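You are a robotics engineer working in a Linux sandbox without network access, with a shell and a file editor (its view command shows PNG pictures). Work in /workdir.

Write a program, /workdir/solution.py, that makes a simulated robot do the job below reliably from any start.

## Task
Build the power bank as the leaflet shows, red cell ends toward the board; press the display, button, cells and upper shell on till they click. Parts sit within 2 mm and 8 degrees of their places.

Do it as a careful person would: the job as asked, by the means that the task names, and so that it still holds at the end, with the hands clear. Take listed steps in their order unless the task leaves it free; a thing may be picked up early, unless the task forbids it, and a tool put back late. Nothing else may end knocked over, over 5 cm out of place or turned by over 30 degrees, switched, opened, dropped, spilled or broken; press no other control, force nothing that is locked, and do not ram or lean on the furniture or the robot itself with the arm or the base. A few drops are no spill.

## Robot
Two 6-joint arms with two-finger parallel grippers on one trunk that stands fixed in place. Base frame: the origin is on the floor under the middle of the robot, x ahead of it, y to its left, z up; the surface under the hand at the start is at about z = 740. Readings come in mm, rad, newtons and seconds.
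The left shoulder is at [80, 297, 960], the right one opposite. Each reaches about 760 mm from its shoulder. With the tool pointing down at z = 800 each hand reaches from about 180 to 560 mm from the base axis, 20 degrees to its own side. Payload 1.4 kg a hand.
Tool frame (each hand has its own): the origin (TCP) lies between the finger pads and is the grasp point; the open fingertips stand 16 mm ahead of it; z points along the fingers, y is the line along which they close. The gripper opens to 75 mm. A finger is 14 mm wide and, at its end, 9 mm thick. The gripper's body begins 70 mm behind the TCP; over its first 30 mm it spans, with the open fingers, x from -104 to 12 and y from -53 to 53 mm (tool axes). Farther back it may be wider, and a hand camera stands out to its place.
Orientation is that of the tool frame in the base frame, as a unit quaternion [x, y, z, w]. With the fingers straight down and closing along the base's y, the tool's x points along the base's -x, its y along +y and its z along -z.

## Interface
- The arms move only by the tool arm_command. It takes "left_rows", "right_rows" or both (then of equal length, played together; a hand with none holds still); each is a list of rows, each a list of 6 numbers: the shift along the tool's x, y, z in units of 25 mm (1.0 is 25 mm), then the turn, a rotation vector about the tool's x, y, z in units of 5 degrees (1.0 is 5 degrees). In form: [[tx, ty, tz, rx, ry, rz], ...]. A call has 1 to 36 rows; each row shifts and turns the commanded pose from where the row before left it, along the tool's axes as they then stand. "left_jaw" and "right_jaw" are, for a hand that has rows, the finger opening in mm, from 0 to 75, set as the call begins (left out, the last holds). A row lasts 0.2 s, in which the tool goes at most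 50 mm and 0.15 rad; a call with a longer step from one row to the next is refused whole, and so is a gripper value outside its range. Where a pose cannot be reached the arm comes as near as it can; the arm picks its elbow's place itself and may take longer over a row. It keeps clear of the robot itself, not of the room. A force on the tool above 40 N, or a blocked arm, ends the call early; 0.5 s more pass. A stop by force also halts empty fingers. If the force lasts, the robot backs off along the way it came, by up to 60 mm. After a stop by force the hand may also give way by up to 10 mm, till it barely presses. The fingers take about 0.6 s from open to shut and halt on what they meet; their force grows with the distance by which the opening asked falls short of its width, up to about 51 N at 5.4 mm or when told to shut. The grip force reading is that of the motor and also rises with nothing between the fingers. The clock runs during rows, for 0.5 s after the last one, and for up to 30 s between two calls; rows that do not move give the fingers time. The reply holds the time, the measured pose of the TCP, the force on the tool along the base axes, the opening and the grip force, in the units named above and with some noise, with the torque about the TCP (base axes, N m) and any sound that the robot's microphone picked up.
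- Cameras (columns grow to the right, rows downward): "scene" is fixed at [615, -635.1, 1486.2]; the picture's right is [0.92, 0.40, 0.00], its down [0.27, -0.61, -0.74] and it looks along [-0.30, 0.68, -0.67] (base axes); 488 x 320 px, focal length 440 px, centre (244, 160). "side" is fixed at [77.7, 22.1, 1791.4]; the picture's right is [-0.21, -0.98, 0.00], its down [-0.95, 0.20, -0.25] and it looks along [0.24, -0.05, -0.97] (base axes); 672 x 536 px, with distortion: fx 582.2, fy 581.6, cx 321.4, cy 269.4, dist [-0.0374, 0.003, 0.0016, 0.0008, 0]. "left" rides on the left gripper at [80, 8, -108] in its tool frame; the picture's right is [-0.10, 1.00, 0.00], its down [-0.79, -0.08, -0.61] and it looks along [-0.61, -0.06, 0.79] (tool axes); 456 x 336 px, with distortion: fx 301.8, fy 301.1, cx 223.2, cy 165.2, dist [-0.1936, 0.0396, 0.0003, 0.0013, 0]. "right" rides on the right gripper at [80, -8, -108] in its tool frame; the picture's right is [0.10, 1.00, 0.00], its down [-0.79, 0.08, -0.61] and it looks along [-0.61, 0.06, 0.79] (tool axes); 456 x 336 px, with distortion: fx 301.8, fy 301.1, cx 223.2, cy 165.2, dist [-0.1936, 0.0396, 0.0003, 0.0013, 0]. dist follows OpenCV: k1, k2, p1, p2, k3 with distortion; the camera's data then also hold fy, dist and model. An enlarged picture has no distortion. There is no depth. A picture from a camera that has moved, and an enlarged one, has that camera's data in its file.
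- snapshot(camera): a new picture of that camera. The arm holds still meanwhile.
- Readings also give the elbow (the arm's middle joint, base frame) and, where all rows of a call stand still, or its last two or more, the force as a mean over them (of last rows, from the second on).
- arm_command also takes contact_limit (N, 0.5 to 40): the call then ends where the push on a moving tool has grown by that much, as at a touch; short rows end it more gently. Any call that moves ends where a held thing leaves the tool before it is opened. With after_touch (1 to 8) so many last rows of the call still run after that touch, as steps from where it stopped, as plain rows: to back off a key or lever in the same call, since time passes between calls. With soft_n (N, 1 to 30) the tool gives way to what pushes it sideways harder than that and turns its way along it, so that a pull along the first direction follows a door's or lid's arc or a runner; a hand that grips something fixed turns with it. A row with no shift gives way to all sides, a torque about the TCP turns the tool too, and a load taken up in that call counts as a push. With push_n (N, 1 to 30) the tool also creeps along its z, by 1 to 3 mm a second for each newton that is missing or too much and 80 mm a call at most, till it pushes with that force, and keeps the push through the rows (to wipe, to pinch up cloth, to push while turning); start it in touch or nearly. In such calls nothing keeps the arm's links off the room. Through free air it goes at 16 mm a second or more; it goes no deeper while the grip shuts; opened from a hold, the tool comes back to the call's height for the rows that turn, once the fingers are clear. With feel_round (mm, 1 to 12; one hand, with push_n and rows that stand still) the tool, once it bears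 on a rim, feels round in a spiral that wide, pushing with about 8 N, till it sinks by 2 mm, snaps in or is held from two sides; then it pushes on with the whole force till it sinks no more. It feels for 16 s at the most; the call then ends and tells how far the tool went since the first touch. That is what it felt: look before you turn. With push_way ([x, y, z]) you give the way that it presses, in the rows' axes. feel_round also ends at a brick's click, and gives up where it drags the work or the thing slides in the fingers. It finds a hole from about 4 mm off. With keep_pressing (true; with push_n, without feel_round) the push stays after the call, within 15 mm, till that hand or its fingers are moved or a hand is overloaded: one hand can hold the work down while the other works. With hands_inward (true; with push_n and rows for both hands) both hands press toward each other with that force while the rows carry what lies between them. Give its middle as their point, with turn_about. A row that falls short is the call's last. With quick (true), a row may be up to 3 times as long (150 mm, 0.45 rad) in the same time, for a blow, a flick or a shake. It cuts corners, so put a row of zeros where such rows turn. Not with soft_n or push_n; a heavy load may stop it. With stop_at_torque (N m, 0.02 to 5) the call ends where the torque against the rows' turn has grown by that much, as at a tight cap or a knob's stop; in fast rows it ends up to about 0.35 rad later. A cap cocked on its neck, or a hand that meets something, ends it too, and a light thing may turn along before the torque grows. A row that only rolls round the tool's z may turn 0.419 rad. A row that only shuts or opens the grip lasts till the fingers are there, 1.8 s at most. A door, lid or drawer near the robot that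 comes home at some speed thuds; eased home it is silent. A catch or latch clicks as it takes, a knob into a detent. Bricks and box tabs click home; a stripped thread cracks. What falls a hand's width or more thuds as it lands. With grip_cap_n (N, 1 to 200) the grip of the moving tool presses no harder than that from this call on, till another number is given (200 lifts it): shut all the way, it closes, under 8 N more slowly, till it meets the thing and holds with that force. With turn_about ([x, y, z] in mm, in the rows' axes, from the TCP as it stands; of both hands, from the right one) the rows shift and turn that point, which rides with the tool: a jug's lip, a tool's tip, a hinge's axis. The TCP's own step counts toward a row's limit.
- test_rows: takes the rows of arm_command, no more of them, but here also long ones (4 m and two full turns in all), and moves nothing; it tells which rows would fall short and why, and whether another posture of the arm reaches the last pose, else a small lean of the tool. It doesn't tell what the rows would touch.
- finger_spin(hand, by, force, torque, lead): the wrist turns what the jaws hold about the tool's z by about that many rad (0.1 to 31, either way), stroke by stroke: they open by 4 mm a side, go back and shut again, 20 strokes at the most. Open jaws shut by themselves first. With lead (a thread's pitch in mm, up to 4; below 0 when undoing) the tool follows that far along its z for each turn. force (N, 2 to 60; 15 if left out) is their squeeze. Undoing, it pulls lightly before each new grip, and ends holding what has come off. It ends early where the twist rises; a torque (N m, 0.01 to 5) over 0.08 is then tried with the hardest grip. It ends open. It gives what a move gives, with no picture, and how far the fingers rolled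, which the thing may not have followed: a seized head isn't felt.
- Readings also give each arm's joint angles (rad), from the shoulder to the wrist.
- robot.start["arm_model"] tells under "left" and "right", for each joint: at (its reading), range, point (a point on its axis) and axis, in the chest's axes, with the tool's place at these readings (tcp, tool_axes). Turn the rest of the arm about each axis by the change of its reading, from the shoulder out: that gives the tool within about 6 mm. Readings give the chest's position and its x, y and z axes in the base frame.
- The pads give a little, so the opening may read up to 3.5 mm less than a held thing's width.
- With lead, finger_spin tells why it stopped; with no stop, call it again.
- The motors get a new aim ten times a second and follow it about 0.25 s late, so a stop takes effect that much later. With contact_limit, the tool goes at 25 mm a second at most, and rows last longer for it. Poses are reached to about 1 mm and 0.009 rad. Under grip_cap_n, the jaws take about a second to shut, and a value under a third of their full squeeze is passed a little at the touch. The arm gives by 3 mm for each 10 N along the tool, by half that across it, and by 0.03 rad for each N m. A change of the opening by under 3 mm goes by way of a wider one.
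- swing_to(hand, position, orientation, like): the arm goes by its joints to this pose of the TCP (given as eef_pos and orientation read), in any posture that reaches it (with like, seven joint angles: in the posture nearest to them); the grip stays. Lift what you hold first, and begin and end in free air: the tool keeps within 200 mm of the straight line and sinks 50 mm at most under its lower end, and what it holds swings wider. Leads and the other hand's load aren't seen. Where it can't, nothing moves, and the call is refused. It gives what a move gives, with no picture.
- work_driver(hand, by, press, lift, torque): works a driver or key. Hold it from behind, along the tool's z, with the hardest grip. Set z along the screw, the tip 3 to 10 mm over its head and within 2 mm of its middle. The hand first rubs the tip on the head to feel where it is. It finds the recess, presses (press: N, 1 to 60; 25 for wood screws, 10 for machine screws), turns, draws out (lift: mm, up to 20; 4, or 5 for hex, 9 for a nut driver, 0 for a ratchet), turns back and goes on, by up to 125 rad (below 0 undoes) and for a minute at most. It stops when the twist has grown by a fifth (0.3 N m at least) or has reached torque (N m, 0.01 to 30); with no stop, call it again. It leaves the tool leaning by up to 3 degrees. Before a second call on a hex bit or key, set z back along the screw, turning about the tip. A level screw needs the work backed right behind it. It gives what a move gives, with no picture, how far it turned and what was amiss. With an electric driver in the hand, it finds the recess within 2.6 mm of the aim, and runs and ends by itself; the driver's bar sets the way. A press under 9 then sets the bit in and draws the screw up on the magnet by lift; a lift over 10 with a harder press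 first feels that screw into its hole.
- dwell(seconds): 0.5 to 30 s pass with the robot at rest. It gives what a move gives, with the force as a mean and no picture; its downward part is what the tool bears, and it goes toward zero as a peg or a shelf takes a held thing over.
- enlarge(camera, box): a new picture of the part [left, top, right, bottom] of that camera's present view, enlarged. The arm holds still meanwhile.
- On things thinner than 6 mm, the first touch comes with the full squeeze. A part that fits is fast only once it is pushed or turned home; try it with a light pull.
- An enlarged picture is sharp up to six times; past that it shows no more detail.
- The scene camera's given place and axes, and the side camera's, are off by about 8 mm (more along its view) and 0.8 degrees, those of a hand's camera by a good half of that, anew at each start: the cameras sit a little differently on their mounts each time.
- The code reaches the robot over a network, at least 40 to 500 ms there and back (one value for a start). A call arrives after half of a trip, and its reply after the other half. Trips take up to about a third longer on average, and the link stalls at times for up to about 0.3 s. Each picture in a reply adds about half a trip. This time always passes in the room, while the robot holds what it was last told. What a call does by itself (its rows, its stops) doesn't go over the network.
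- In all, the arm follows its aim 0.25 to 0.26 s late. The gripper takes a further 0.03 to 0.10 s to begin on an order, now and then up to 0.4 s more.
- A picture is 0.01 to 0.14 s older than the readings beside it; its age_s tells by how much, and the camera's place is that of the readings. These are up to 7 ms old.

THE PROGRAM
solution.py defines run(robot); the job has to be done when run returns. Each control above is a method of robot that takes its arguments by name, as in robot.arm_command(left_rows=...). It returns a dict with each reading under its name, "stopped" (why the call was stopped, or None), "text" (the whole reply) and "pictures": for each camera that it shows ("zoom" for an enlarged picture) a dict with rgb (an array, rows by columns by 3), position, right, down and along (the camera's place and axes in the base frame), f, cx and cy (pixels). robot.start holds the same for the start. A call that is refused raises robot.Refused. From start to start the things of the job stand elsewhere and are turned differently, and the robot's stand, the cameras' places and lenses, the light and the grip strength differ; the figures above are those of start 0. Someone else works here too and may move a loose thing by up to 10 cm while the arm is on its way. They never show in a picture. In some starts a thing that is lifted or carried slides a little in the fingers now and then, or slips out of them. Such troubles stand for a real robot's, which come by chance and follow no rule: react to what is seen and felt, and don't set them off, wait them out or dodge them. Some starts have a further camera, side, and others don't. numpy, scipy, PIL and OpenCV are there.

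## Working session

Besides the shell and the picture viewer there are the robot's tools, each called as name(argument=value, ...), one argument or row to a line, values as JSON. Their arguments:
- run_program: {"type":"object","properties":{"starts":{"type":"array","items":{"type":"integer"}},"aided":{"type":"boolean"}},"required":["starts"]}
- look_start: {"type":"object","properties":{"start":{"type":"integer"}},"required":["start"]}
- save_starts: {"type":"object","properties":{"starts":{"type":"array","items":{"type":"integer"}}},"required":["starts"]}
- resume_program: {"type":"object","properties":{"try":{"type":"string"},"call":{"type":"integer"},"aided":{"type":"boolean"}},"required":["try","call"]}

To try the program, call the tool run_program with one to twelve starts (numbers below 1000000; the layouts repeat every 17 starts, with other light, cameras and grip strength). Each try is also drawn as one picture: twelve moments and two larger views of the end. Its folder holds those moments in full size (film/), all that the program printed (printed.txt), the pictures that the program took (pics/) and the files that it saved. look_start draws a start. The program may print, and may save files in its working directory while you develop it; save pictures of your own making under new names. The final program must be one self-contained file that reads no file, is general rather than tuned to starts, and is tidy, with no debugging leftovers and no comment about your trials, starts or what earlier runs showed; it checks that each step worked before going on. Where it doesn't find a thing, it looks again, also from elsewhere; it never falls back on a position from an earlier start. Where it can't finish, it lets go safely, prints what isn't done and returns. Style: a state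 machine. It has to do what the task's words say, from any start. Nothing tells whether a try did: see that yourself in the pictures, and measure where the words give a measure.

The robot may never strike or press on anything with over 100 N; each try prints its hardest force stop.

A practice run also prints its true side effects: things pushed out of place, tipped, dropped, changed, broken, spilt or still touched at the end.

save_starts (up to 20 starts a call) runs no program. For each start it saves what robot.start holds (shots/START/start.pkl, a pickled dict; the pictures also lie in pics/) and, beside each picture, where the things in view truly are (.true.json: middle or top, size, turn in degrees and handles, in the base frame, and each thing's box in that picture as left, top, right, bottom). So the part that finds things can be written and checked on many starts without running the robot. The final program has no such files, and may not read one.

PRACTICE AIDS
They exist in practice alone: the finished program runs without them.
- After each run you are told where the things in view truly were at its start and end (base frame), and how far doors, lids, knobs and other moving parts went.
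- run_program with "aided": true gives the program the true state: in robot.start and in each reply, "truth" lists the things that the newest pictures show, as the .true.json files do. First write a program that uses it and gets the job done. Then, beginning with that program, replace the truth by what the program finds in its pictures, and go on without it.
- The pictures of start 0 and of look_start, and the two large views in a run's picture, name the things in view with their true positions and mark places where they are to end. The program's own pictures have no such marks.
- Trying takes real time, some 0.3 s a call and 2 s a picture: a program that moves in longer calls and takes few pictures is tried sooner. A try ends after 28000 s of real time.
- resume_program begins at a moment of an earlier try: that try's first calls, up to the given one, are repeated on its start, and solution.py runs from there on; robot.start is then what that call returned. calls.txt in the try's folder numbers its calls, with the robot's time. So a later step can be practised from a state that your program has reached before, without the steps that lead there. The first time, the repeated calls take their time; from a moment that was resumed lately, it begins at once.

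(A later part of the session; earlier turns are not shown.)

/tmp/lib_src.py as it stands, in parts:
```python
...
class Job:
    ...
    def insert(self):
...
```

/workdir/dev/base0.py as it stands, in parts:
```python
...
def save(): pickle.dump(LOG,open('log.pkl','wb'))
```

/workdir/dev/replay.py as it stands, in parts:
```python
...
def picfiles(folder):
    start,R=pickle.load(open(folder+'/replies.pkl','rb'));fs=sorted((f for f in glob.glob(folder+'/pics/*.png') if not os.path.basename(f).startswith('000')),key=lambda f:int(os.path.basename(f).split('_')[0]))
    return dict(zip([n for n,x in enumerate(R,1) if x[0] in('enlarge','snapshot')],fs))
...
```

View /workdir/tmp/a.png

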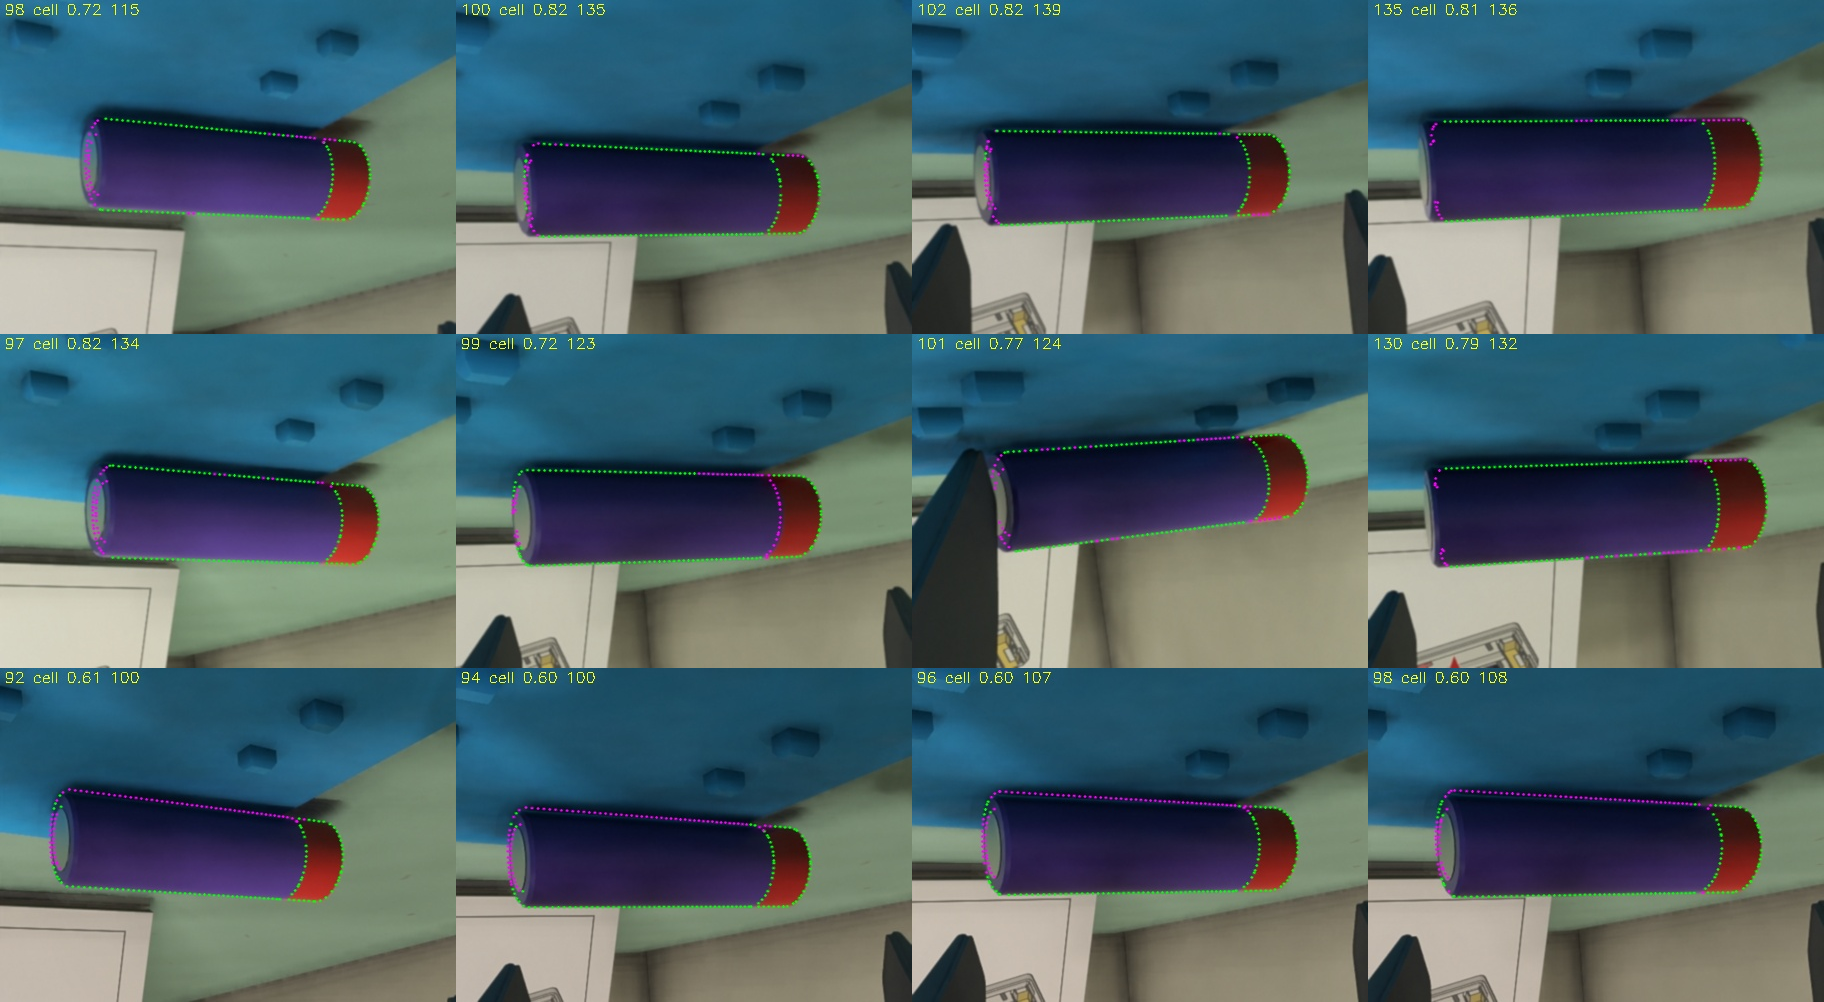

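```bash
cd /workdir; cat src/25_palette.py src/30_vision.py src/20_shapes.py; cat dev/kinds_dev.py; grep -n "def cell" -A22 dev/params.py
```

```text
# For each colour, the blobs of tones in which it shows: share, middle, and the lower triangle of its spread's root.
# Tones are relative to that of the lit bench. Glossy colours mirror the bench and the mat.
PALETTE = {
    BENCH: [(0.62, (-0.23, -0.01, -0.01), (0.224, 0.003, 0.020, 0.006, 0.004, 0.022)),
            (0.38, (-0.66, -0.01, -0.03), (0.256, -0.003, 0.021, 0.005, 0.005, 0.032))],
    MAT: [(0.67, (0.01, -0.71, 0.39), (0.208, -0.011, 0.062, -0.004, -0.001, 0.022)),
          (0.33, (-0.49, -0.65, 0.41), (0.247, -0.006, 0.083, 0.007, -0.013, 0.037))],
    WHITE: [(0.50, (-0.01, 0.18, 0.10), (0.250, -0.001, 0.020, 0.014, -0.001, 0.025)),
            (0.40, (-0.46, 0.19, 0.07), (0.322, -0.003, 0.021, 0.011, -0.004, 0.027)),
            (0.09, (-0.38, 0.03, 0.00), (0.212, 0.017, 0.083, -0.015, -0.092, 0.074))],
    BLACK: [(0.54, (-1.27, 0.17, 0.11), (0.301, -0.001, 0.024, 0.013, -0.004, 0.030)),
            (0.28, (-1.43, 0.05, 0.03), (0.319, 0.008, 0.050, -0.002, 0.020, 0.033)),
            (0.19, (-1.62, -0.05, 0.20), (0.293, -0.035, 0.117, 0.018, -0.055, 0.042))],
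    GREY: [(0.75, (-0.66, 0.15, 0.16), (0.248, 0.000, 0.018, 0.005, -0.002, 0.021)),
           (0.25, (-1.17, 0.14, 0.11), (0.232, 0.001, 0.039, 0.005, 0.006, 0.028))],
    METAL: [(0.34, (-0.23, 0.19, 0.08), (0.344, -0.004, 0.026, 0.015, -0.009, 0.034)),
            (0.28, (-0.45, 0.02, -0.05), (0.255, 0.001, 0.032, 0.005, 0.013, 0.025)),
            (0.19, (-0.25, -0.51, 0.33), (0.198, -0.006, 0.080, 0.001, -0.010, 0.020)),
            (0.19, (-0.40, 0.04, 0.12), (0.261, 0.016, 0.127, 0.016, -0.066, 0.080))],
    YELLOW: [(0.65, (0.02, 0.33, -1.11), (0.282, -0.013, 0.037, 0.016, -0.098, 0.237)),
             (0.35, (-0.55, 0.26, -0.83), (0.301, 0.017, 0.069, -0.085, -0.184, 0.168))],
    RED: [(0.47, (-0.29, 1.11, 0.05), (0.330, 0.030, 0.164, 0.018, -0.013, 0.046)),
          (0.39, (-0.02, 1.40, 0.00), (0.233, 0.017, 0.061, 0.007, -0.011, 0.034)),
          (0.14, (-0.45, 1.19, 0.25), (0.324, 0.117, 0.120, -0.042, -0.031, 0.040))],
    PURPLE: [(0.48, (-0.22, 0.44, 0.88), (0.217, 0.003, 0.029, 0.004, 0.017, 0.033)),
             (0.32, (-0.62, 0.38, 0.74), (0.398, -0.001, 0.051, 0.016, 0.073, 0.053)),
             (0.20, (-0.56, 0.25, 0.64), (0.261, 0.014, 0.090, 0.027, -0.015, 0.230))],
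    BLUE: [(0.52, (-0.14, -0.51, 0.81), (0.311, 0.011, 0.036, -0.002, -0.011, 0.024)),
           (0.48, (0.02, -0.41, 0.76), (0.264, -0.032, 0.069, 0.005, -0.026, 0.025))],
    GREEN: [(0.55, (-0.78, -0.33, -0.19), (0.349, 0.059, 0.183, 0.038, 0.084, 0.033)),
            (0.45, (-0.56, -0.77, -0.36), (0.236, -0.013, 0.117, -0.002, 0.031, 0.025))],
    FINGER: [(0.74, (-1.20, 0.13, 0.08), (0.222, -0.005, 0.036, 0.008, 0.003, 0.037)),
             (0.26, (-1.10, 0.01, 0.18), (0.208, -0.002, 0.082, 0.012, -0.043, 0.044))],
}


# ---------------------------------------------------------------------------
# Pictures: colours, edges and the fitting of shapes
# ---------------------------------------------------------------------------

TONE_LOW, TONE_HIGH, TONE_STEPS = np.array([-3.0, -1.8, -2.4]), np.array([0.7, 1.8, 1.8]), np.array([25, 181, 211])


def tones(rgb):
    """Brightness and two colour ratios, all as logarithms."""
    logs = np.log(rgb + np.float32(10))
    return np.stack([np.log(rgb.max(-1) + np.float32(10)),
                     logs[..., 0] - logs[..., 1], logs[..., 2] - logs[..., 1]], -1)


def colour_table():
    """For each step of tone, how likely it is to be each colour."""
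    grid = np.stack(np.meshgrid(*map(np.linspace, TONE_LOW, TONE_HIGH, TONE_STEPS), indexing="ij"), -1).reshape(-1, 3)
    table = np.zeros((len(COLOURS), len(grid)), np.float32)
    for colour, blobs in PALETTE.items():
        for share, middle, triangle in blobs:
            root = np.zeros((3, 3))
            root[np.tril_indices(3)] = triangle
            far = (((grid - middle) @ np.linalg.inv(root).T) ** 2).sum(1)
            table[colour] += share / np.linalg.det(root) * (1 + far / 5) ** -4
    table **= 0.7
    table /= table.sum(0) + 0.2
    table[BACKGROUND] = table[BENCH] + table[MAT]
    return table


SUITS = colour_table()
USUAL_BENCH_TONE = (5.15, -0.18, -0.16)


def bench_tone(rgb):
    """The tone of the lit bench in a picture, or None where too little of it shows."""
    tone = tones(rgb[::2, ::2].astype(np.float32)).reshape(-1, 3)
    tone = tone[(np.abs(tone[:, 1] + 0.19) < 0.13) & (np.abs(tone[:, 2] + 0.16) < 0.12) & (tone[:, 0] > 4.3)]
    if len(tone) < 1500:
        return None
    lit = tone[tone[:, 0] >= np.median(tone[:, 0])]
    return np.median(lit, 0)


class Picture:
    """An undistorted picture. `eye` is the camera's pose in the frame in which shapes are placed."""

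    def __init__(self, data, balance, eye=np.eye(4)):
        self.f, self.centre = data["f"], np.array([data["cx"], data["cy"]])
        self.rgb = cv2.GaussianBlur(np.asarray(data["rgb"], np.float32), (0, 0), 0.6)
        self.size = np.array(self.rgb.shape[1::-1])
        self.eye = eye
        self.tone = tones(self.rgb) - np.float32(balance)
        steps = np.rint((self.tone - TONE_LOW) / (TONE_HIGH - TONE_LOW) * (TONE_STEPS - 1)).astype(np.int32)
        self.index = np.ravel_multi_index(tuple(np.moveaxis(steps, -1, 0)), TONE_STEPS, mode="clip").astype(np.int32)

    def project(self, points):
        local = apply(inv(self.eye), points)
        return self.centre + self.f * local[..., :2] / np.maximum(local[..., 2:], 1.0)

    def rays(self, pixels):
        pixels = np.atleast_2d(pixels)
        return np.c_[(pixels - self.centre) / self.f, np.ones(len(pixels))] @ self.eye[:3, :3].T

    def onto_plane(self, pixels, height):
        rays = self.rays(pixels)
        return self.eye[:3, 3] + rays * ((height - self.eye[2, 3]) / rays[:, 2:])

    def scale(self, point):
        """Pixels to the mm at a point."""
        return self.f / max(apply(inv(self.eye), point)[2], 20)

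    def holds(self, pixels, margin=0):
        return ((pixels >= margin) & (pixels <= self.size - 1 - margin)).all(-1)

    def suits(self, colour, pixels=None):
        if pixels is None:
            return SUITS[colour][self.index]
        u, v = np.moveaxis(np.clip(np.rint(pixels), 0, self.size - 1).astype(int), -1, 0)
        return SUITS[colour, self.index[v, u]]

    def render(self, scene, pixels):
        """Depth, colour, shape and solid seen at these pixels, for a scene of (shape, pose) pairs."""
        rays = self.rays(pixels)
        depth, colour = np.full(len(rays), np.inf), np.full(len(rays), BACKGROUND)
        owner, solid = np.full(len(rays), -1), np.full(len(rays), -1)
        for number, (shape, T) in enumerate(scene):
            far, which = shape.cast(apply(inv(T), self.eye[:3, 3]), rays @ T[:3, :3])
            nearer = far < depth
            depth[nearer], colour[nearer] = far[nearer], shape.colour[which[nearer]]
            owner[nearer], solid[nearer] = number, which[nearer]
        return depth, colour, owner, solid

    def covered(self, scene, margin):
        """The pixels that a scene covers, with so many more about them."""
        pixels = np.stack(np.meshgrid(*(np.arange(0.5, n, 2) for n in self.size)), -1)
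        owner = self.render(scene, pixels.reshape(-1, 2))[2].reshape(pixels.shape[:2])
        return cv2.resize(cv2.dilate(np.uint8(owner >= 0), np.ones((margin | 1,) * 2)), tuple(self.size)) > 0


@dataclass
class Outline:
    """Points on a shape's visible colour edges in one picture."""
    points: np.ndarray      # in the shape's frame
    pixels: np.ndarray
    normals: np.ndarray     # in the picture, from the inner colour to the outer
    inner: np.ndarray
    outer: np.ndarray
    rim: np.ndarray         # whether the outer side lies off the shape, so that anything may show there
    glossy: np.ndarray      # whether glare or a mirror image may hide the edge


def find_outline(picture, shape, T, others=(), spacing=5.0, most=500):
    edges = shape.outline(apply(inv(T), picture.eye[:3, 3]))
    ends = shape.points[edges[:, :2]]
    ahead = apply(inv(picture.eye) @ T, ends)[..., 2].min(1) > 20
    edges, ends = edges[ahead], ends[ahead]
    tips = picture.project(apply(T, ends))
    along = tips[:, 1] - tips[:, 0]
    lengths = np.linalg.norm(along, axis=1) + 1e-9
    total = np.r_[0, np.cumsum(lengths)]
    marks = np.arange(spacing / 2, total[-1], spacing)
    which = np.searchsorted(total, marks) - 1
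    places = (marks - total[which]) / lengths[which]
    points = ends[which, 0] + places[:, None] * (ends[which, 1] - ends[which, 0])
    pixels = picture.project(apply(T, points))
    keep = np.flatnonzero(picture.holds(pixels, 3))
    keep = keep[::max(1, len(keep) // (3 * most))]
    which, points, pixels = which[keep], points[keep], pixels[keep]
    normals = (along / lengths[:, None])[which][:, ::-1] * (1, -1)
    sides = np.vstack([pixels + step * normals for step in (-0.6, 0.6, -2, 2)])
    depth, colour, owner, solid = (a.reshape(4, -1) for a in picture.render([(shape, T), *others], sides))
    own_depth = apply(inv(picture.eye) @ T, points)[:, 2]
    own = (owner == 0) & (solid == edges[which, 4])
    flip = own[1].astype(int)
    rows = np.arange(len(points))
    inner, outer = colour[flip, rows], colour[1 - flip, rows]
    keep = ((own[0] != own[1]) & (inner != outer) & (inner < HOLE) & (outer < HOLE) & (colour[:2] == colour[2:]).all(0)
            & (depth[1 - flip, rows] > own_depth - 1.5 * own_depth / picture.f - 1.0))
    normals = normals * (1 - 2 * flip)[:, None]
    grazing = np.abs(depth[2 + flip, rows].clip(0, 1e4) - own_depth) > 5 * own_depth / picture.f
    glossy = (inner == METAL) | (outer == METAL) | (inner == BLACK) & grazing
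    return Outline(*(a[keep] for a in (points, pixels, normals, inner, outer, owner[1 - flip, rows] != 0, glossy)))


def find_edges(picture, outline, reach):
    """Seeks each outline point's edge along its normal: the offsets in pixels and how clear they are, 0 to 1."""
    side = 4
    steps = np.arange(-reach - side, reach + side + 1)
    line = (outline.pixels[:, None] + steps[:, None] * outline.normals[:, None]).astype(np.float32)
    across = (outline.normals[:, None, ::-1] * (1, -1)).astype(np.float32)
    rgb = sum(cv2.remap(picture.rgb, line + k * across, None, cv2.INTER_LINEAR, borderMode=cv2.BORDER_REPLICATE)
              for k in (-1.5, 0, 1.5)) / 3
    inner, outer = picture.suits(outline.inner[:, None], line), picture.suits(outline.outer[:, None], line)
    outer, n = np.maximum(outer, 0.02 * outline.rim[:, None] - inner), len(steps)

    def mean(values, offsets):
        return sum(values[:, side + k:n - side + k] for k in offsets) / len(offsets)

    share = 1 / (inner + outer + 0.01)
    before, after = mean(inner * share, (-4, -3, -2)), mean(outer * share, (2, 3, 4))
    slope = np.linalg.norm(rgb[:, 2:] - rgb[:, :-2], axis=2)[:, side - 2:n - side]
    left, middle, right = slope[:, :-2], slope[:, 1:-1], slope[:, 2:]
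    contrast = middle / (middle + 4 + 0.05 * mean(rgb.max(2), (0,)))
    clarity = before * after * contrast * (middle >= left) * (middle >= right)
    best = (clarity * (1 - 0.35 * (steps[side:-side] / reach) ** 2)).argmax(1)
    rows = np.arange(len(best))
    left, middle, right = left[rows, best], middle[rows, best], right[rows, best]
    return best - reach + 0.5 * (right - left) / np.maximum(2 * middle - left - right, 1e-3), clarity[rows, best]


def edge_slopes(picture, T, outline):
    """How each outline point moves along its normal, in pixels, with a twist of the shape."""
    to_camera = inv(picture.eye) @ T
    local = apply(to_camera, outline.points)
    lean = -(outline.normals * local[:, :2]).sum(1) / local[:, 2]
    push = (np.c_[outline.normals, lean] * (picture.f / local[:, 2:])) @ to_camera[:3, :3]
    return np.c_[push, np.cross(outline.points, push)], picture.f / local[:, 2]


@dataclass
class Fit:
    """A shape's pose, with the cost of a twist t away from it: t @ information @ t / 2 - pull @ t."""
    T: np.ndarray
    support: float = 0.0    # the share of the expected outline that was found
    count: int = 0          # outline points found
    information: np.ndarray = None
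    pull: np.ndarray = None


def fit_shape(picture, shape, T, prior, spread, others=(), reaches=(10, 6, 3, 2)):
    """Moves a shape from T till its outline lies on the picture's edges, as far as `spread` about `prior` allows."""
    stiffness = np.linalg.inv(spread + 1e-10 * np.eye(6))
    for reach in reaches:
        outline = find_outline(picture, shape, T, others)
        if len(outline.points) < 6:
            return Fit(T)
        offsets, clarity = find_edges(picture, outline, reach)
        slopes, scale = edge_slopes(picture, T, outline)
        noise = np.hypot(0.45, 0.06 * scale)
        weight = np.clip(clarity / 0.4, 0, 1) ** 2 / (3 * noise) ** 2
        stray, step = twist(inv(prior) @ T), np.zeros(6)
        for width in np.geomspace(max(reach, 2), max(reach / 3, 1), 5):
            robust = weight / (1 + ((offsets - slopes @ step) / (width * noise / 0.6)) ** 2) ** 2
            information = slopes.T @ (slopes * robust[:, None])
            step = np.linalg.solve(information + stiffness, slopes.T @ (robust * offsets) - stiffness @ stray)
        T = T @ untwist(step)
    left = offsets - slopes @ step
    good = (np.abs(left) < 2.2 * noise) & (clarity > 0.15)
    middle = outline.points.mean(0)
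    sight = middle - apply(inv(T), picture.eye[:3, 3])
    lever = np.vstack([np.cross(middle, np.eye(3)).T, np.eye(3)])
    flaw = 0.004 ** 2 * lever @ lever.T
    flaw[:3, :3] += 0.08 ** 2 * np.eye(3) + 0.005 ** 2 * np.outer(sight, sight)
    damping = np.linalg.inv(np.eye(6) + information @ flaw)
    support = float(np.average(good, weights=np.where(outline.glossy & ~good, 0.3, 1)))
    return Fit(T, support, int(good.sum()), damping @ information, damping @ slopes.T @ (robust * left))


def slide_shape(picture, shape, T, others=(), reach=40):
    """A shape's pose, moved across the picture to where its outline best parts its colours."""
    outline = find_outline(picture, shape, T, others, most=80)
    if len(outline.points) < 8:
        return T
    keep = slice(None, None, max(1, len(outline.points) // 120))
    pixels, normals, inner, outer = (a[keep] for a in (outline.pixels, outline.normals, outline.inner, outline.outer))
    best = np.zeros(2)
    for stride in (max(reach / 10, 1.5), 1.0):
        steps = np.arange(-reach, reach + 0.1, stride)
        shifts = best + np.stack(np.meshgrid(steps, steps), -1).reshape(-1, 2)
        scores = 0
        for way, wanted, unwanted in ((-1, inner, outer), (1, outer, inner)):
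            probes = pixels + way * (1.5 + stride * 0.7) * normals + shifts[:, None]
            yes, no = picture.suits(wanted, probes), picture.suits(unwanted, probes)
            scores = scores + (picture.holds(probes) * (yes - no) / (yes + no + 0.02)).mean(1) / 2
        best, reach = shifts[(scores - 1e-4 * np.abs(shifts).sum(1)).argmax()], math.ceil(stride)
    middle = apply(T, outline.points.mean(0))
    before, after = picture.rays(picture.project(middle) + np.array([(0, 0), best]))
    eye = picture.eye[:3, 3]
    return shift(*eye) @ pose(rotation=rotation_onto(before, after)) @ shift(*-eye) @ T


# ---------------------------------------------------------------------------
# Shapes: unions of convex solids, each of one colour
# ---------------------------------------------------------------------------

COLOURS = ("bench", "mat", "white", "black", "grey", "metal", "yellow", "red", "purple", "blue", "green", "finger",
           "background", "hole", "unknown")
(BENCH, MAT, WHITE, BLACK, GREY, METAL, YELLOW, RED, PURPLE, BLUE, GREEN, FINGER,
 BACKGROUND, HOLE, UNKNOWN) = range(len(COLOURS))


def box(colour, x, y, z):
    return colour, np.array(list(itertools.product(x, y, z)), float)


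def rounded(colour, x, y, z, radius, top=0.0, bottom=0.0):
    """A box with rounded upright edges and a chamfer at its top and its bottom."""
    points = []
    for height, inset in {0: (z[0], bottom), 1: (z[0] + bottom, 0), 2: (z[1] - top, 0), 3: (z[1], top)}.values():
        for quarter, (cx, cy) in enumerate([(x[1] - radius, y[1] - radius), (x[0] + radius, y[1] - radius),
                                            (x[0] + radius, y[0] + radius), (x[1] - radius, y[0] + radius)]):
            for a in np.linspace(0, math.pi / 2, 4 if radius > 2 else 2) + quarter * math.pi / 2:
                r = max(radius - inset, 0.01)
                points.append((cx + r * math.cos(a), cy + r * math.sin(a), height))
    return colour, np.array(points)


def lathe(colour, profile, centre=(0, 0), axis=2, sides=28):
    """A round body about an axis; the profile lists (place along the axis, radius)."""
    a = (np.arange(sides) + 0.5) * 2 * math.pi / sides
    rings = [np.c_[centre[0] + r * np.cos(a), centre[1] + r * np.sin(a), np.full(sides, h)] for h, r in profile]
    return colour, np.roll(np.vstack(rings), axis - 2, axis=1)


def roofed(colour, x, y, z, ridge_x, ridge_y, rise):
    """A box whose top narrows to a smaller rectangle over its last `rise` mm."""
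    return colour, np.vstack([box(colour, x, y, (z[0], z[1] - rise))[1], box(colour, ridge_x, ridge_y, z[1:])[1]])


def both(half):
    return -half, half


class Shape:
    """Casts rays at a union of convex solids and lists their outlines."""

    def __init__(self, solids):
        self.solids = solids
        self.colour = np.array([colour for colour, _ in solids])
        self.points = np.vstack([points for _, points in solids])
        planes, edges, self.spans, first = [], [], [], 0
        for number, (_, points) in enumerate(solids):
            hull = ConvexHull(points)
            _, keep, face = np.unique(hull.equations.round(4), axis=0, return_index=True, return_inverse=True)
            face = face.ravel() + sum(map(len, planes))
            for i, others in enumerate(hull.neighbors):
                for j in others[(others > i) & (face[others] != face[i])]:
                    a, b = np.intersect1d(hull.simplices[i], hull.simplices[j]) + first
                    edges.append((a, b, face[i], face[j], number))
            self.spans.append((face.min(), face.max() + 1))
            planes.append(hull.equations[keep])
            first += len(points)
        self.planes = np.vstack(planes)
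        self.edges = np.array(edges)
        self.boxes = np.array([[points.min(0), points.max(0)] for _, points in solids])
        self.low, self.high = self.points.min(0), self.points.max(0)
        self.middle = (self.low + self.high) / 2
        self.reach = float(np.linalg.norm(self.high - self.middle))
        self.corners = box(0, *zip(self.low, self.high))[1]

    def cast(self, eye, rays):
        """For each ray from the eye: how far along it the first hit lies, and on which solid."""
        def crossing(low, high, inverse):
            first, second = (low - eye)[:, None] * inverse, (high - eye)[:, None] * inverse
            return np.minimum(first, second).max(0) <= np.maximum(first, second).min(0)

        depth, solid = np.full(len(rays), np.inf), np.full(len(rays), -1)
        rays = np.ascontiguousarray(rays.T)
        inverse = 1 / np.where(np.abs(rays) < 1e-12, 1e-12, rays)
        some = np.flatnonzero(crossing(self.low, self.high, inverse))
        inverse = np.ascontiguousarray(inverse[:, some])
        room = -(self.planes[:, :3] @ eye + self.planes[:, 3])
        for number, ((a, b), bounds) in enumerate(zip(self.spans, self.boxes) if len(some) else ()):
            near = some[crossing(*bounds, inverse)]
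            slope = self.planes[a:b, :3] @ rays[:, near]
            t = room[a:b, None] / np.where(slope == 0, 1e-12, slope)
            enter = np.where(slope < 0, t, 0).max(0)
            hit = (enter <= np.where(slope >= 0, t, np.inf).min(0)) & (enter < depth[near]) & (enter > 0)
            depth[near[hit]], solid[near[hit]] = enter[hit], number
        return depth, solid

    def outline(self, eye):
        """The edges at which a solid turns away from the eye."""
        facing = self.planes[:, :3] @ eye + self.planes[:, 3] > 0
        return self.edges[facing[self.edges[:, 2]] != facing[self.edges[:, 3]]]


def _solids(n): return MK[n](P[n])
LOWER_SOLIDS, TORCH_SOLIDS, BAR_SOLIDS, BOARD_SOLIDS = map(_solids, ('lower', 'torch', 'bar', 'board'))
DISPLAY_SOLIDS, BUTTON_SOLIDS, CELL_SOLIDS, UPPER_SOLIDS = map(_solids, ('display', 'button', 'cell', 'upper'))
def finger_solids(width): return m_fingers(P['fingers'], width)
```

```bash
cd /workdir; cat dev/params.py; cat dev/P.json; python3 - <<'E'
import sys,glob;sys.path.insert(0,'/workdir/dev');sys.path.insert(0,'/workdir')
from replay import picfiles
from PIL import Image
import numpy as np,os
for f in glob.glob('/workdir/tmp/*'):os.remove(f)
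ims=[]
for run,c in (('026_start106',100),('026_start89',96)):
    a=np.array(Image.open(picfiles('/workdir/runs/'+run)[c]).convert('RGB')).astype(float)
    a=(255*(a/255)**0.55).astype('u1')
    ims.append(np.array(Image.fromarray(a[90:270,40:420]).resize((950,450),Image.BICUBIC)))
Image.fromarray(np.hstack(ims)).save('/workdir/tmp/a.png')
E
```

```text
# parametrised models, for measuring
def m_lower(p):
    S=[rounded(WHITE,both(p['L']),both(p['W']),(0,p['rim']),p['cr'],top=p['rt'],bottom=p['rb'])]
    fl=p['floor']
    # the tray: floor slab plus walls, so that the inside is open
    S=[rounded(WHITE,both(p['L']),both(p['W']),(0,fl),p['cr'],bottom=p['rb'])]
    full=rounded(WHITE,both(p['L']),both(p['W']),(fl-0.5,p['rim']),p['cr'],top=p['rt'])[1]
    wi,li=p['wi'],p['li']
    for s in(-1,1):
        a=full[full[:,1]*s>0].copy();a[:,1]=s*np.maximum(a[:,1]*s,wi);S.append((WHITE,a))
        a=full[full[:,0]*s>0].copy();a[:,0]=s*np.maximum(a[:,0]*s,li);S.append((WHITE,a))
        S.append(roofed(WHITE,both(p['lo']),(s*wi,s*p['wo']),(fl,p['lip']),both(p['lo']),(s*p['wr0'],s*p['wr1']),p['rise']))
        for e in(-1,1):
            S.append(roofed(WHITE,(s*li,s*p['lo']),(e*p['notch'],e*p['wo']),(fl,p['lip']),(s*p['lr0'],s*p['lr1']),(e*p['notch'],e*p['wo']),p['rise']))
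    S.append(rounded(UNKNOWN,both(p['L']+.05),both(p['W']+.05),(-.05,fl-.1),p['cr'],bottom=p['rb']))
    skin=rounded(UNKNOWN,both(p['L']+.05),both(p['W']+.05),(fl-.5,p['rim']-1),p['cr'])[1]
    for s in(-1,1):
        a=skin[skin[:,1]*s>0].copy();a[:,1]=s*np.maximum(a[:,1]*s,wi+1);S.append((UNKNOWN,a))
        a=skin[skin[:,0]*s>0].copy();a[:,0]=s*np.maximum(a[:,0]*s,li+1);S.append((UNKNOWN,a))
    for c in(p['ra'],p['rb_']):
        S.append(roofed(WHITE,(c-p['rw'],c+p['rw']),both(wi),(fl,p['rib']),(c-.2,c+.2),both(wi),2))
    for x in((p['ra'],p['slot']-p['sw']),(p['slot']+p['sw'],p['rb_'])):
        S.append(roofed(WHITE,x,both(p['cw']),(fl,p['mid']),x,both(.15),1.5))
    S.append(box(WHITE,(p['rb_'],li),both(wi),(fl,5)))
    for s in(-1,1):
        S.append(box(WHITE,(-li,p['ra']),(s*14.6,s*wi),(fl,10)))
        S.append(lathe(WHITE,[(5,1.8),(8,1.8),(10,.5)],(84.5,s*15),sides=8))
    for s in(-1,1):
        y=s*p['my']
        for x in(p['m0'],p['m0']+p['pitch']): S.append(box(BLACK,(x-p['mw'],x+p['mw']),(y-p['ml'],y+p['ml']),(fl,fl+.05)))
        for x in(p['p0'],p['p0']+p['pitch']):
            S.append(box(RED,(x-p['pw'],x+p['pw']),(y-p['pl'],y+p['pl']),(fl,fl+.05)))
            S.append(box(RED,(x-p['pl'],x+p['pl']),(y-p['pw'],y+p['pw']),(fl,fl+.05)))
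    return S
def m_torch(p):
    return [rounded(YELLOW,both(p['a']),both(p['b']),(0,p['h']),p['r'],top=p['t'],bottom=p['t']),
            box(WHITE,(-p['a']-.05,p['wx']),both(p['wy']),(p['wz'],p['h']+.05))]
def m_bar(p):
    return [rounded(BLACK,both(p['a']),both(p['b']),(0,p['h']),p['r'],top=p['t'],bottom=p['t'])]+[box(METAL,both(p['pa']),(s*p['y0'],s*p['y1']),(p['z0'],p['z1'])) for s in(-1,1)]
def m_display(p):
    return [rounded(BLACK,both(p['a']),both(p['b']),(0,p['h']),p['r'],top=p['t'],bottom=p['t2']),box(BLUE,both(p['sa']),both(p['sb']),(p['h']-1,p['h']+p['up']))]
def m_button(p):
    return [lathe(RED,[(0,p['r']-p['cb']),(p['cb'],p['r']),(p['h']-p['c'],p['r']),(p['h'],p['r']-p['c'])])]
def m_cell(p):
    r,c=p['r'],p['c']
    return [lathe(PURPLE,[(-p['l'],r-c),(-p['l']+c,r),(p['band'],r)],axis=0),lathe(RED,[(p['band'],r),(p['l1']-c,r),(p['l1'],r-c)],axis=0),
            lathe(METAL,[(-p['l']-.1,p['m0']),(-p['l']+1,p['m0'])],axis=0,sides=16),lathe(METAL,[(p['l1']-1,p['m1']),(p['l1']+.1,p['m1'])],axis=0,sides=16)]
def m_board(p):
    t=p['t']
    S=[box(GREEN,both(p['a']),both(p['b']),(0,t)),box(METAL,(p['u0'],p['u1']),both(p['uy']),(t,p['uz'])),
       roofed(BLACK,(p['hx']-p['ha'],p['hx']+p['ha']),(p['hy']-p['hb'],p['hy']+p['hb']),(t,p['hz']),(p['hx']-p['ha']+p['hc'],p['hx']+p['ha']-p['hc']),(p['hy']-p['hb']+p['hc'],p['hy']+p['hb']-p['hc']),p['hr']),
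       box(METAL,(p['sx']-p['sa'],p['sx']+p['sa']),(p['sy']-p['sa'],p['sy']+p['sa']),(t,p['sz'])),
       lathe(BLACK,[(p['sz'],p['sr']),(p['st']-p['sc'],p['sr']),(p['st'],p['sr2'])],(p['sx'],p['sy']),sides=10),
       box(UNKNOWN,(p['u1']-1,p['u1']+.05),both(p['uy']-.5),(t+.5,p['uz']-.5))]
    for s in(-1,1): S.append(box(UNKNOWN,(p['ox']-p['oa'],p['ox']+p['oa']),(s*p['oy']-p['oa'],s*p['oy']+p['oa']),(t-1,t+.05)))
    return S
def m_upper(p):
    h=p['h']
    return [rounded(GREY,both(p['L']),both(p['W']),(0,h),p['cr'],top=p['t'],bottom=p['b']),
            lathe(HOLE,[(h-1,p['r']),(h+.05,p['r'])],(p['ox'],p['oy']),sides=20),
            box(HOLE,(p['wx']-p['wa'],p['wx']+p['wa']),(p['wy']-p['wb'],p['wy']+p['wb']),(h-1,h+.05))]
P={'lower':dict(L=94,W=24.5,rim=8,cr=4,rt=.3,rb=.8,floor=2,wi=20.9,li=90.4,wo=22.7,lo=92.3,lip=12.5,wr0=21.5,wr1=22.1,lr0=91,lr1=91.7,rise=1.5,notch=7.7,ra=-79.4,rb_=61,rw=1.2,rib=15,slot=-9.4,sw=3,cw=1,mid=12,my=11.1,m0=-69.2,p0=-23.2,pitch=71.8,mw=1.5,ml=5.5,pw=1.65,pl=6),
'torch':dict(a=4.5,b=14,h=17,r=.7,t=.5,wx=0,wy=6.7,wz=3.5),
'bar':dict(a=2.4,b=20.5,h=16,r=.4,t=.3,pa=2.55,y0=4.5,y1=17.5,z0=2,z1=16.1),
'display':dict(a=5.5,b=11,h=14,r=.7,t=.4,t2=.4,sa=4.3,sb=9.8,up=.1),
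'button':dict(r=4.5,h=15,c=.9,cb=.5),
'cell':dict(r=9.1,c=.6,l=32.5,l1=32.3,band=20.5,m0=7,m1=6.5),
'board':dict(a=13.5,b=20,t=1.6,u0=0,u1=13.5,uy=7,uz=8,hx=-7.5,hy=-7.5,ha=2.2,hb=8,hz=5.5,hc=.6,hr=1,sx=-7.5,sy=13,sa=3.3,sz=4,sr=1.8,sr2=1,st=8,sc=1.2,ox=8,oy=15,oa=2.3),
'upper':dict(L=94,W=24.5,h=16,cr=4,t=.6,b=.3,r=5.8,ox=69.3,oy=13,wx=69.3,wy=-7.5,wa=4.6,wb=10)}
MK=dict(lower=m_lower,torch=m_torch,bar=m_bar,display=m_display,button=m_button,cell=m_cell,board=m_board,upper=m_upper)
NAMES={'white lower shell':'lower','black contact bar':'bar','yellow torch module':'torch','green charger board':'board','blue charge display':'display','red button cap':'button','purple cell':'cell','grey upper shell':'upper'}
def m_fingers(p,w):
    S=[]
    def fx(z): return p['f0']+(p['f1']-p['f0'])*(16-z)/78
    def bx(z): return p['b0']+(p['b1']-p['b0'])*(16-z)/66
    for s in(-1,1):
        def sec(z,y0,y1,inset=0,grow=0): return [(x,s*(w/2+y),z) for x,y in[(fx(z)+grow,y0),(fx(z)-inset+grow,y1),(bx(z)-grow,y0),(bx(z)+2-grow,y1)]]
        S.append((FINGER,np.array(sec(p['zp'],0,p['tp'])+sec(p['zq'],0,p['tp']+1)+sec(p['zk'],p['rq'],p['tp']+2))))
        S.append((FINGER,np.array(sec(16,p['n0'],p['n1'],.3)+sec(p['zn'],p['tp']-.1,p['t0'],.6)+sec(p['zk'],p['tp']+1,p['tk'],.6))))
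        S.append((UNKNOWN,np.array(sec(p['zk']+1.5,0,p['tk']+.5,0,.5)+sec(-66,0,31,0,2))))
    return S
P['fingers']=dict(f0=6.5,f1=9,b0=-5.2,b1=-54,zp=14.8,tp=1.2,n0=1.6,n1=2.6,zn=15,t0=3.16,zk=-11.5,tk=7.7,zq=-2,rq=1)
{"lower": {"L": 94.0, "W": 24.354, "rim": 7.267, "cr": 3.721, "rt": 0.3, "rb": 0.8, "floor": 2.543, "wi": 20.481, "li": 90.4, "wo": 22.369, "lo": 91.914, "lip": 11.544, "wr0": 21.199, "wr1": 22.016, "lr0": 90.994, "lr1": 91.562, "rise": 1.5, "notch": 7.795, "ra": -79.4, "rb_": 61.0, "rw": 1.2, "rib": 15.08, "slot": -9.4, "sw": 3.0, "cw": 1.0, "mid": 12.0, "my": 11.084, "m0": -69.124, "p0": -23.127, "pitch": 71.782, "mw": 1.446, "ml": 5.456, "pw": 1.647, "pl": 5.942}, "torch": {"a": 4.478, "b": 13.985, "h": 17.076, "r": 0.759, "t": 0.458, "wx": -0.529, "wy": 7.068, "wz": 3.418}, "bar": {"a": 2.5, "b": 20.48, "h": 16.05, "r": 0.3, "t": 0.02, "pa": 2.53, "y0": 5.166, "y1": 17.31, "z0": 2.916, "z1": 16.08}, "display": {"a": 5.486, "b": 10.94, "h": 14.11, "r": 0.762, "t": 0.036, "t2": 0.006, "sa": 4.628, "sb": 9.504, "up": 0.116}, "button": {"r": 4.44, "h": 15.054, "c": 0.54, "cb": 0.062}, "cell": {"r": 9.228, "c": 0.756, "l": 32.495, "l1": 32.259, "band": 21.087, "m0": 6.162, "m1": 7.119}, "board": {"a": 13.574, "b": 19.935, "t": 1.378, "u0": 0.08, "u1": 13.598, "uy": 6.955, "uz": 8.172, "hx": -7.222, "hy": -6.939, "ha": 2.546, "hb": 8.001, "hz": 5.245, "hc": 0.722, "hr": 1.057, "sx": -7.172, "sy": 13.015, "sa": 3.474, "sz": 3.988, "sr": 1.958, "sr2": 1.151, "st": 8.163, "sc": 1.598, "ox": 8.0, "oy": 15.0, "oa": 2.3}, "upper": {"L": 94.0, "W": 24.096, "h": 16.076, "cr": 3.622, "t": -0.078, "b": 0.237, "r": 5.8, "ox": 69.3, "oy": 13.0, "wx": 69.3, "wy": -7.5, "wa": 4.6, "wb": 10.0}, "fingers": {"f0": 6.5, "f1": 7.518, "b0": -4.46, "b1": -64.324, "zp": 15.809,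 "tp": 0.92, "n0": 1.637, "n1": 2.622, "zn": 15.148, "t0": 3.187, "zk": -11.569, "tk": 7.736, "zq": 2.255, "rq": 0.827}}
```

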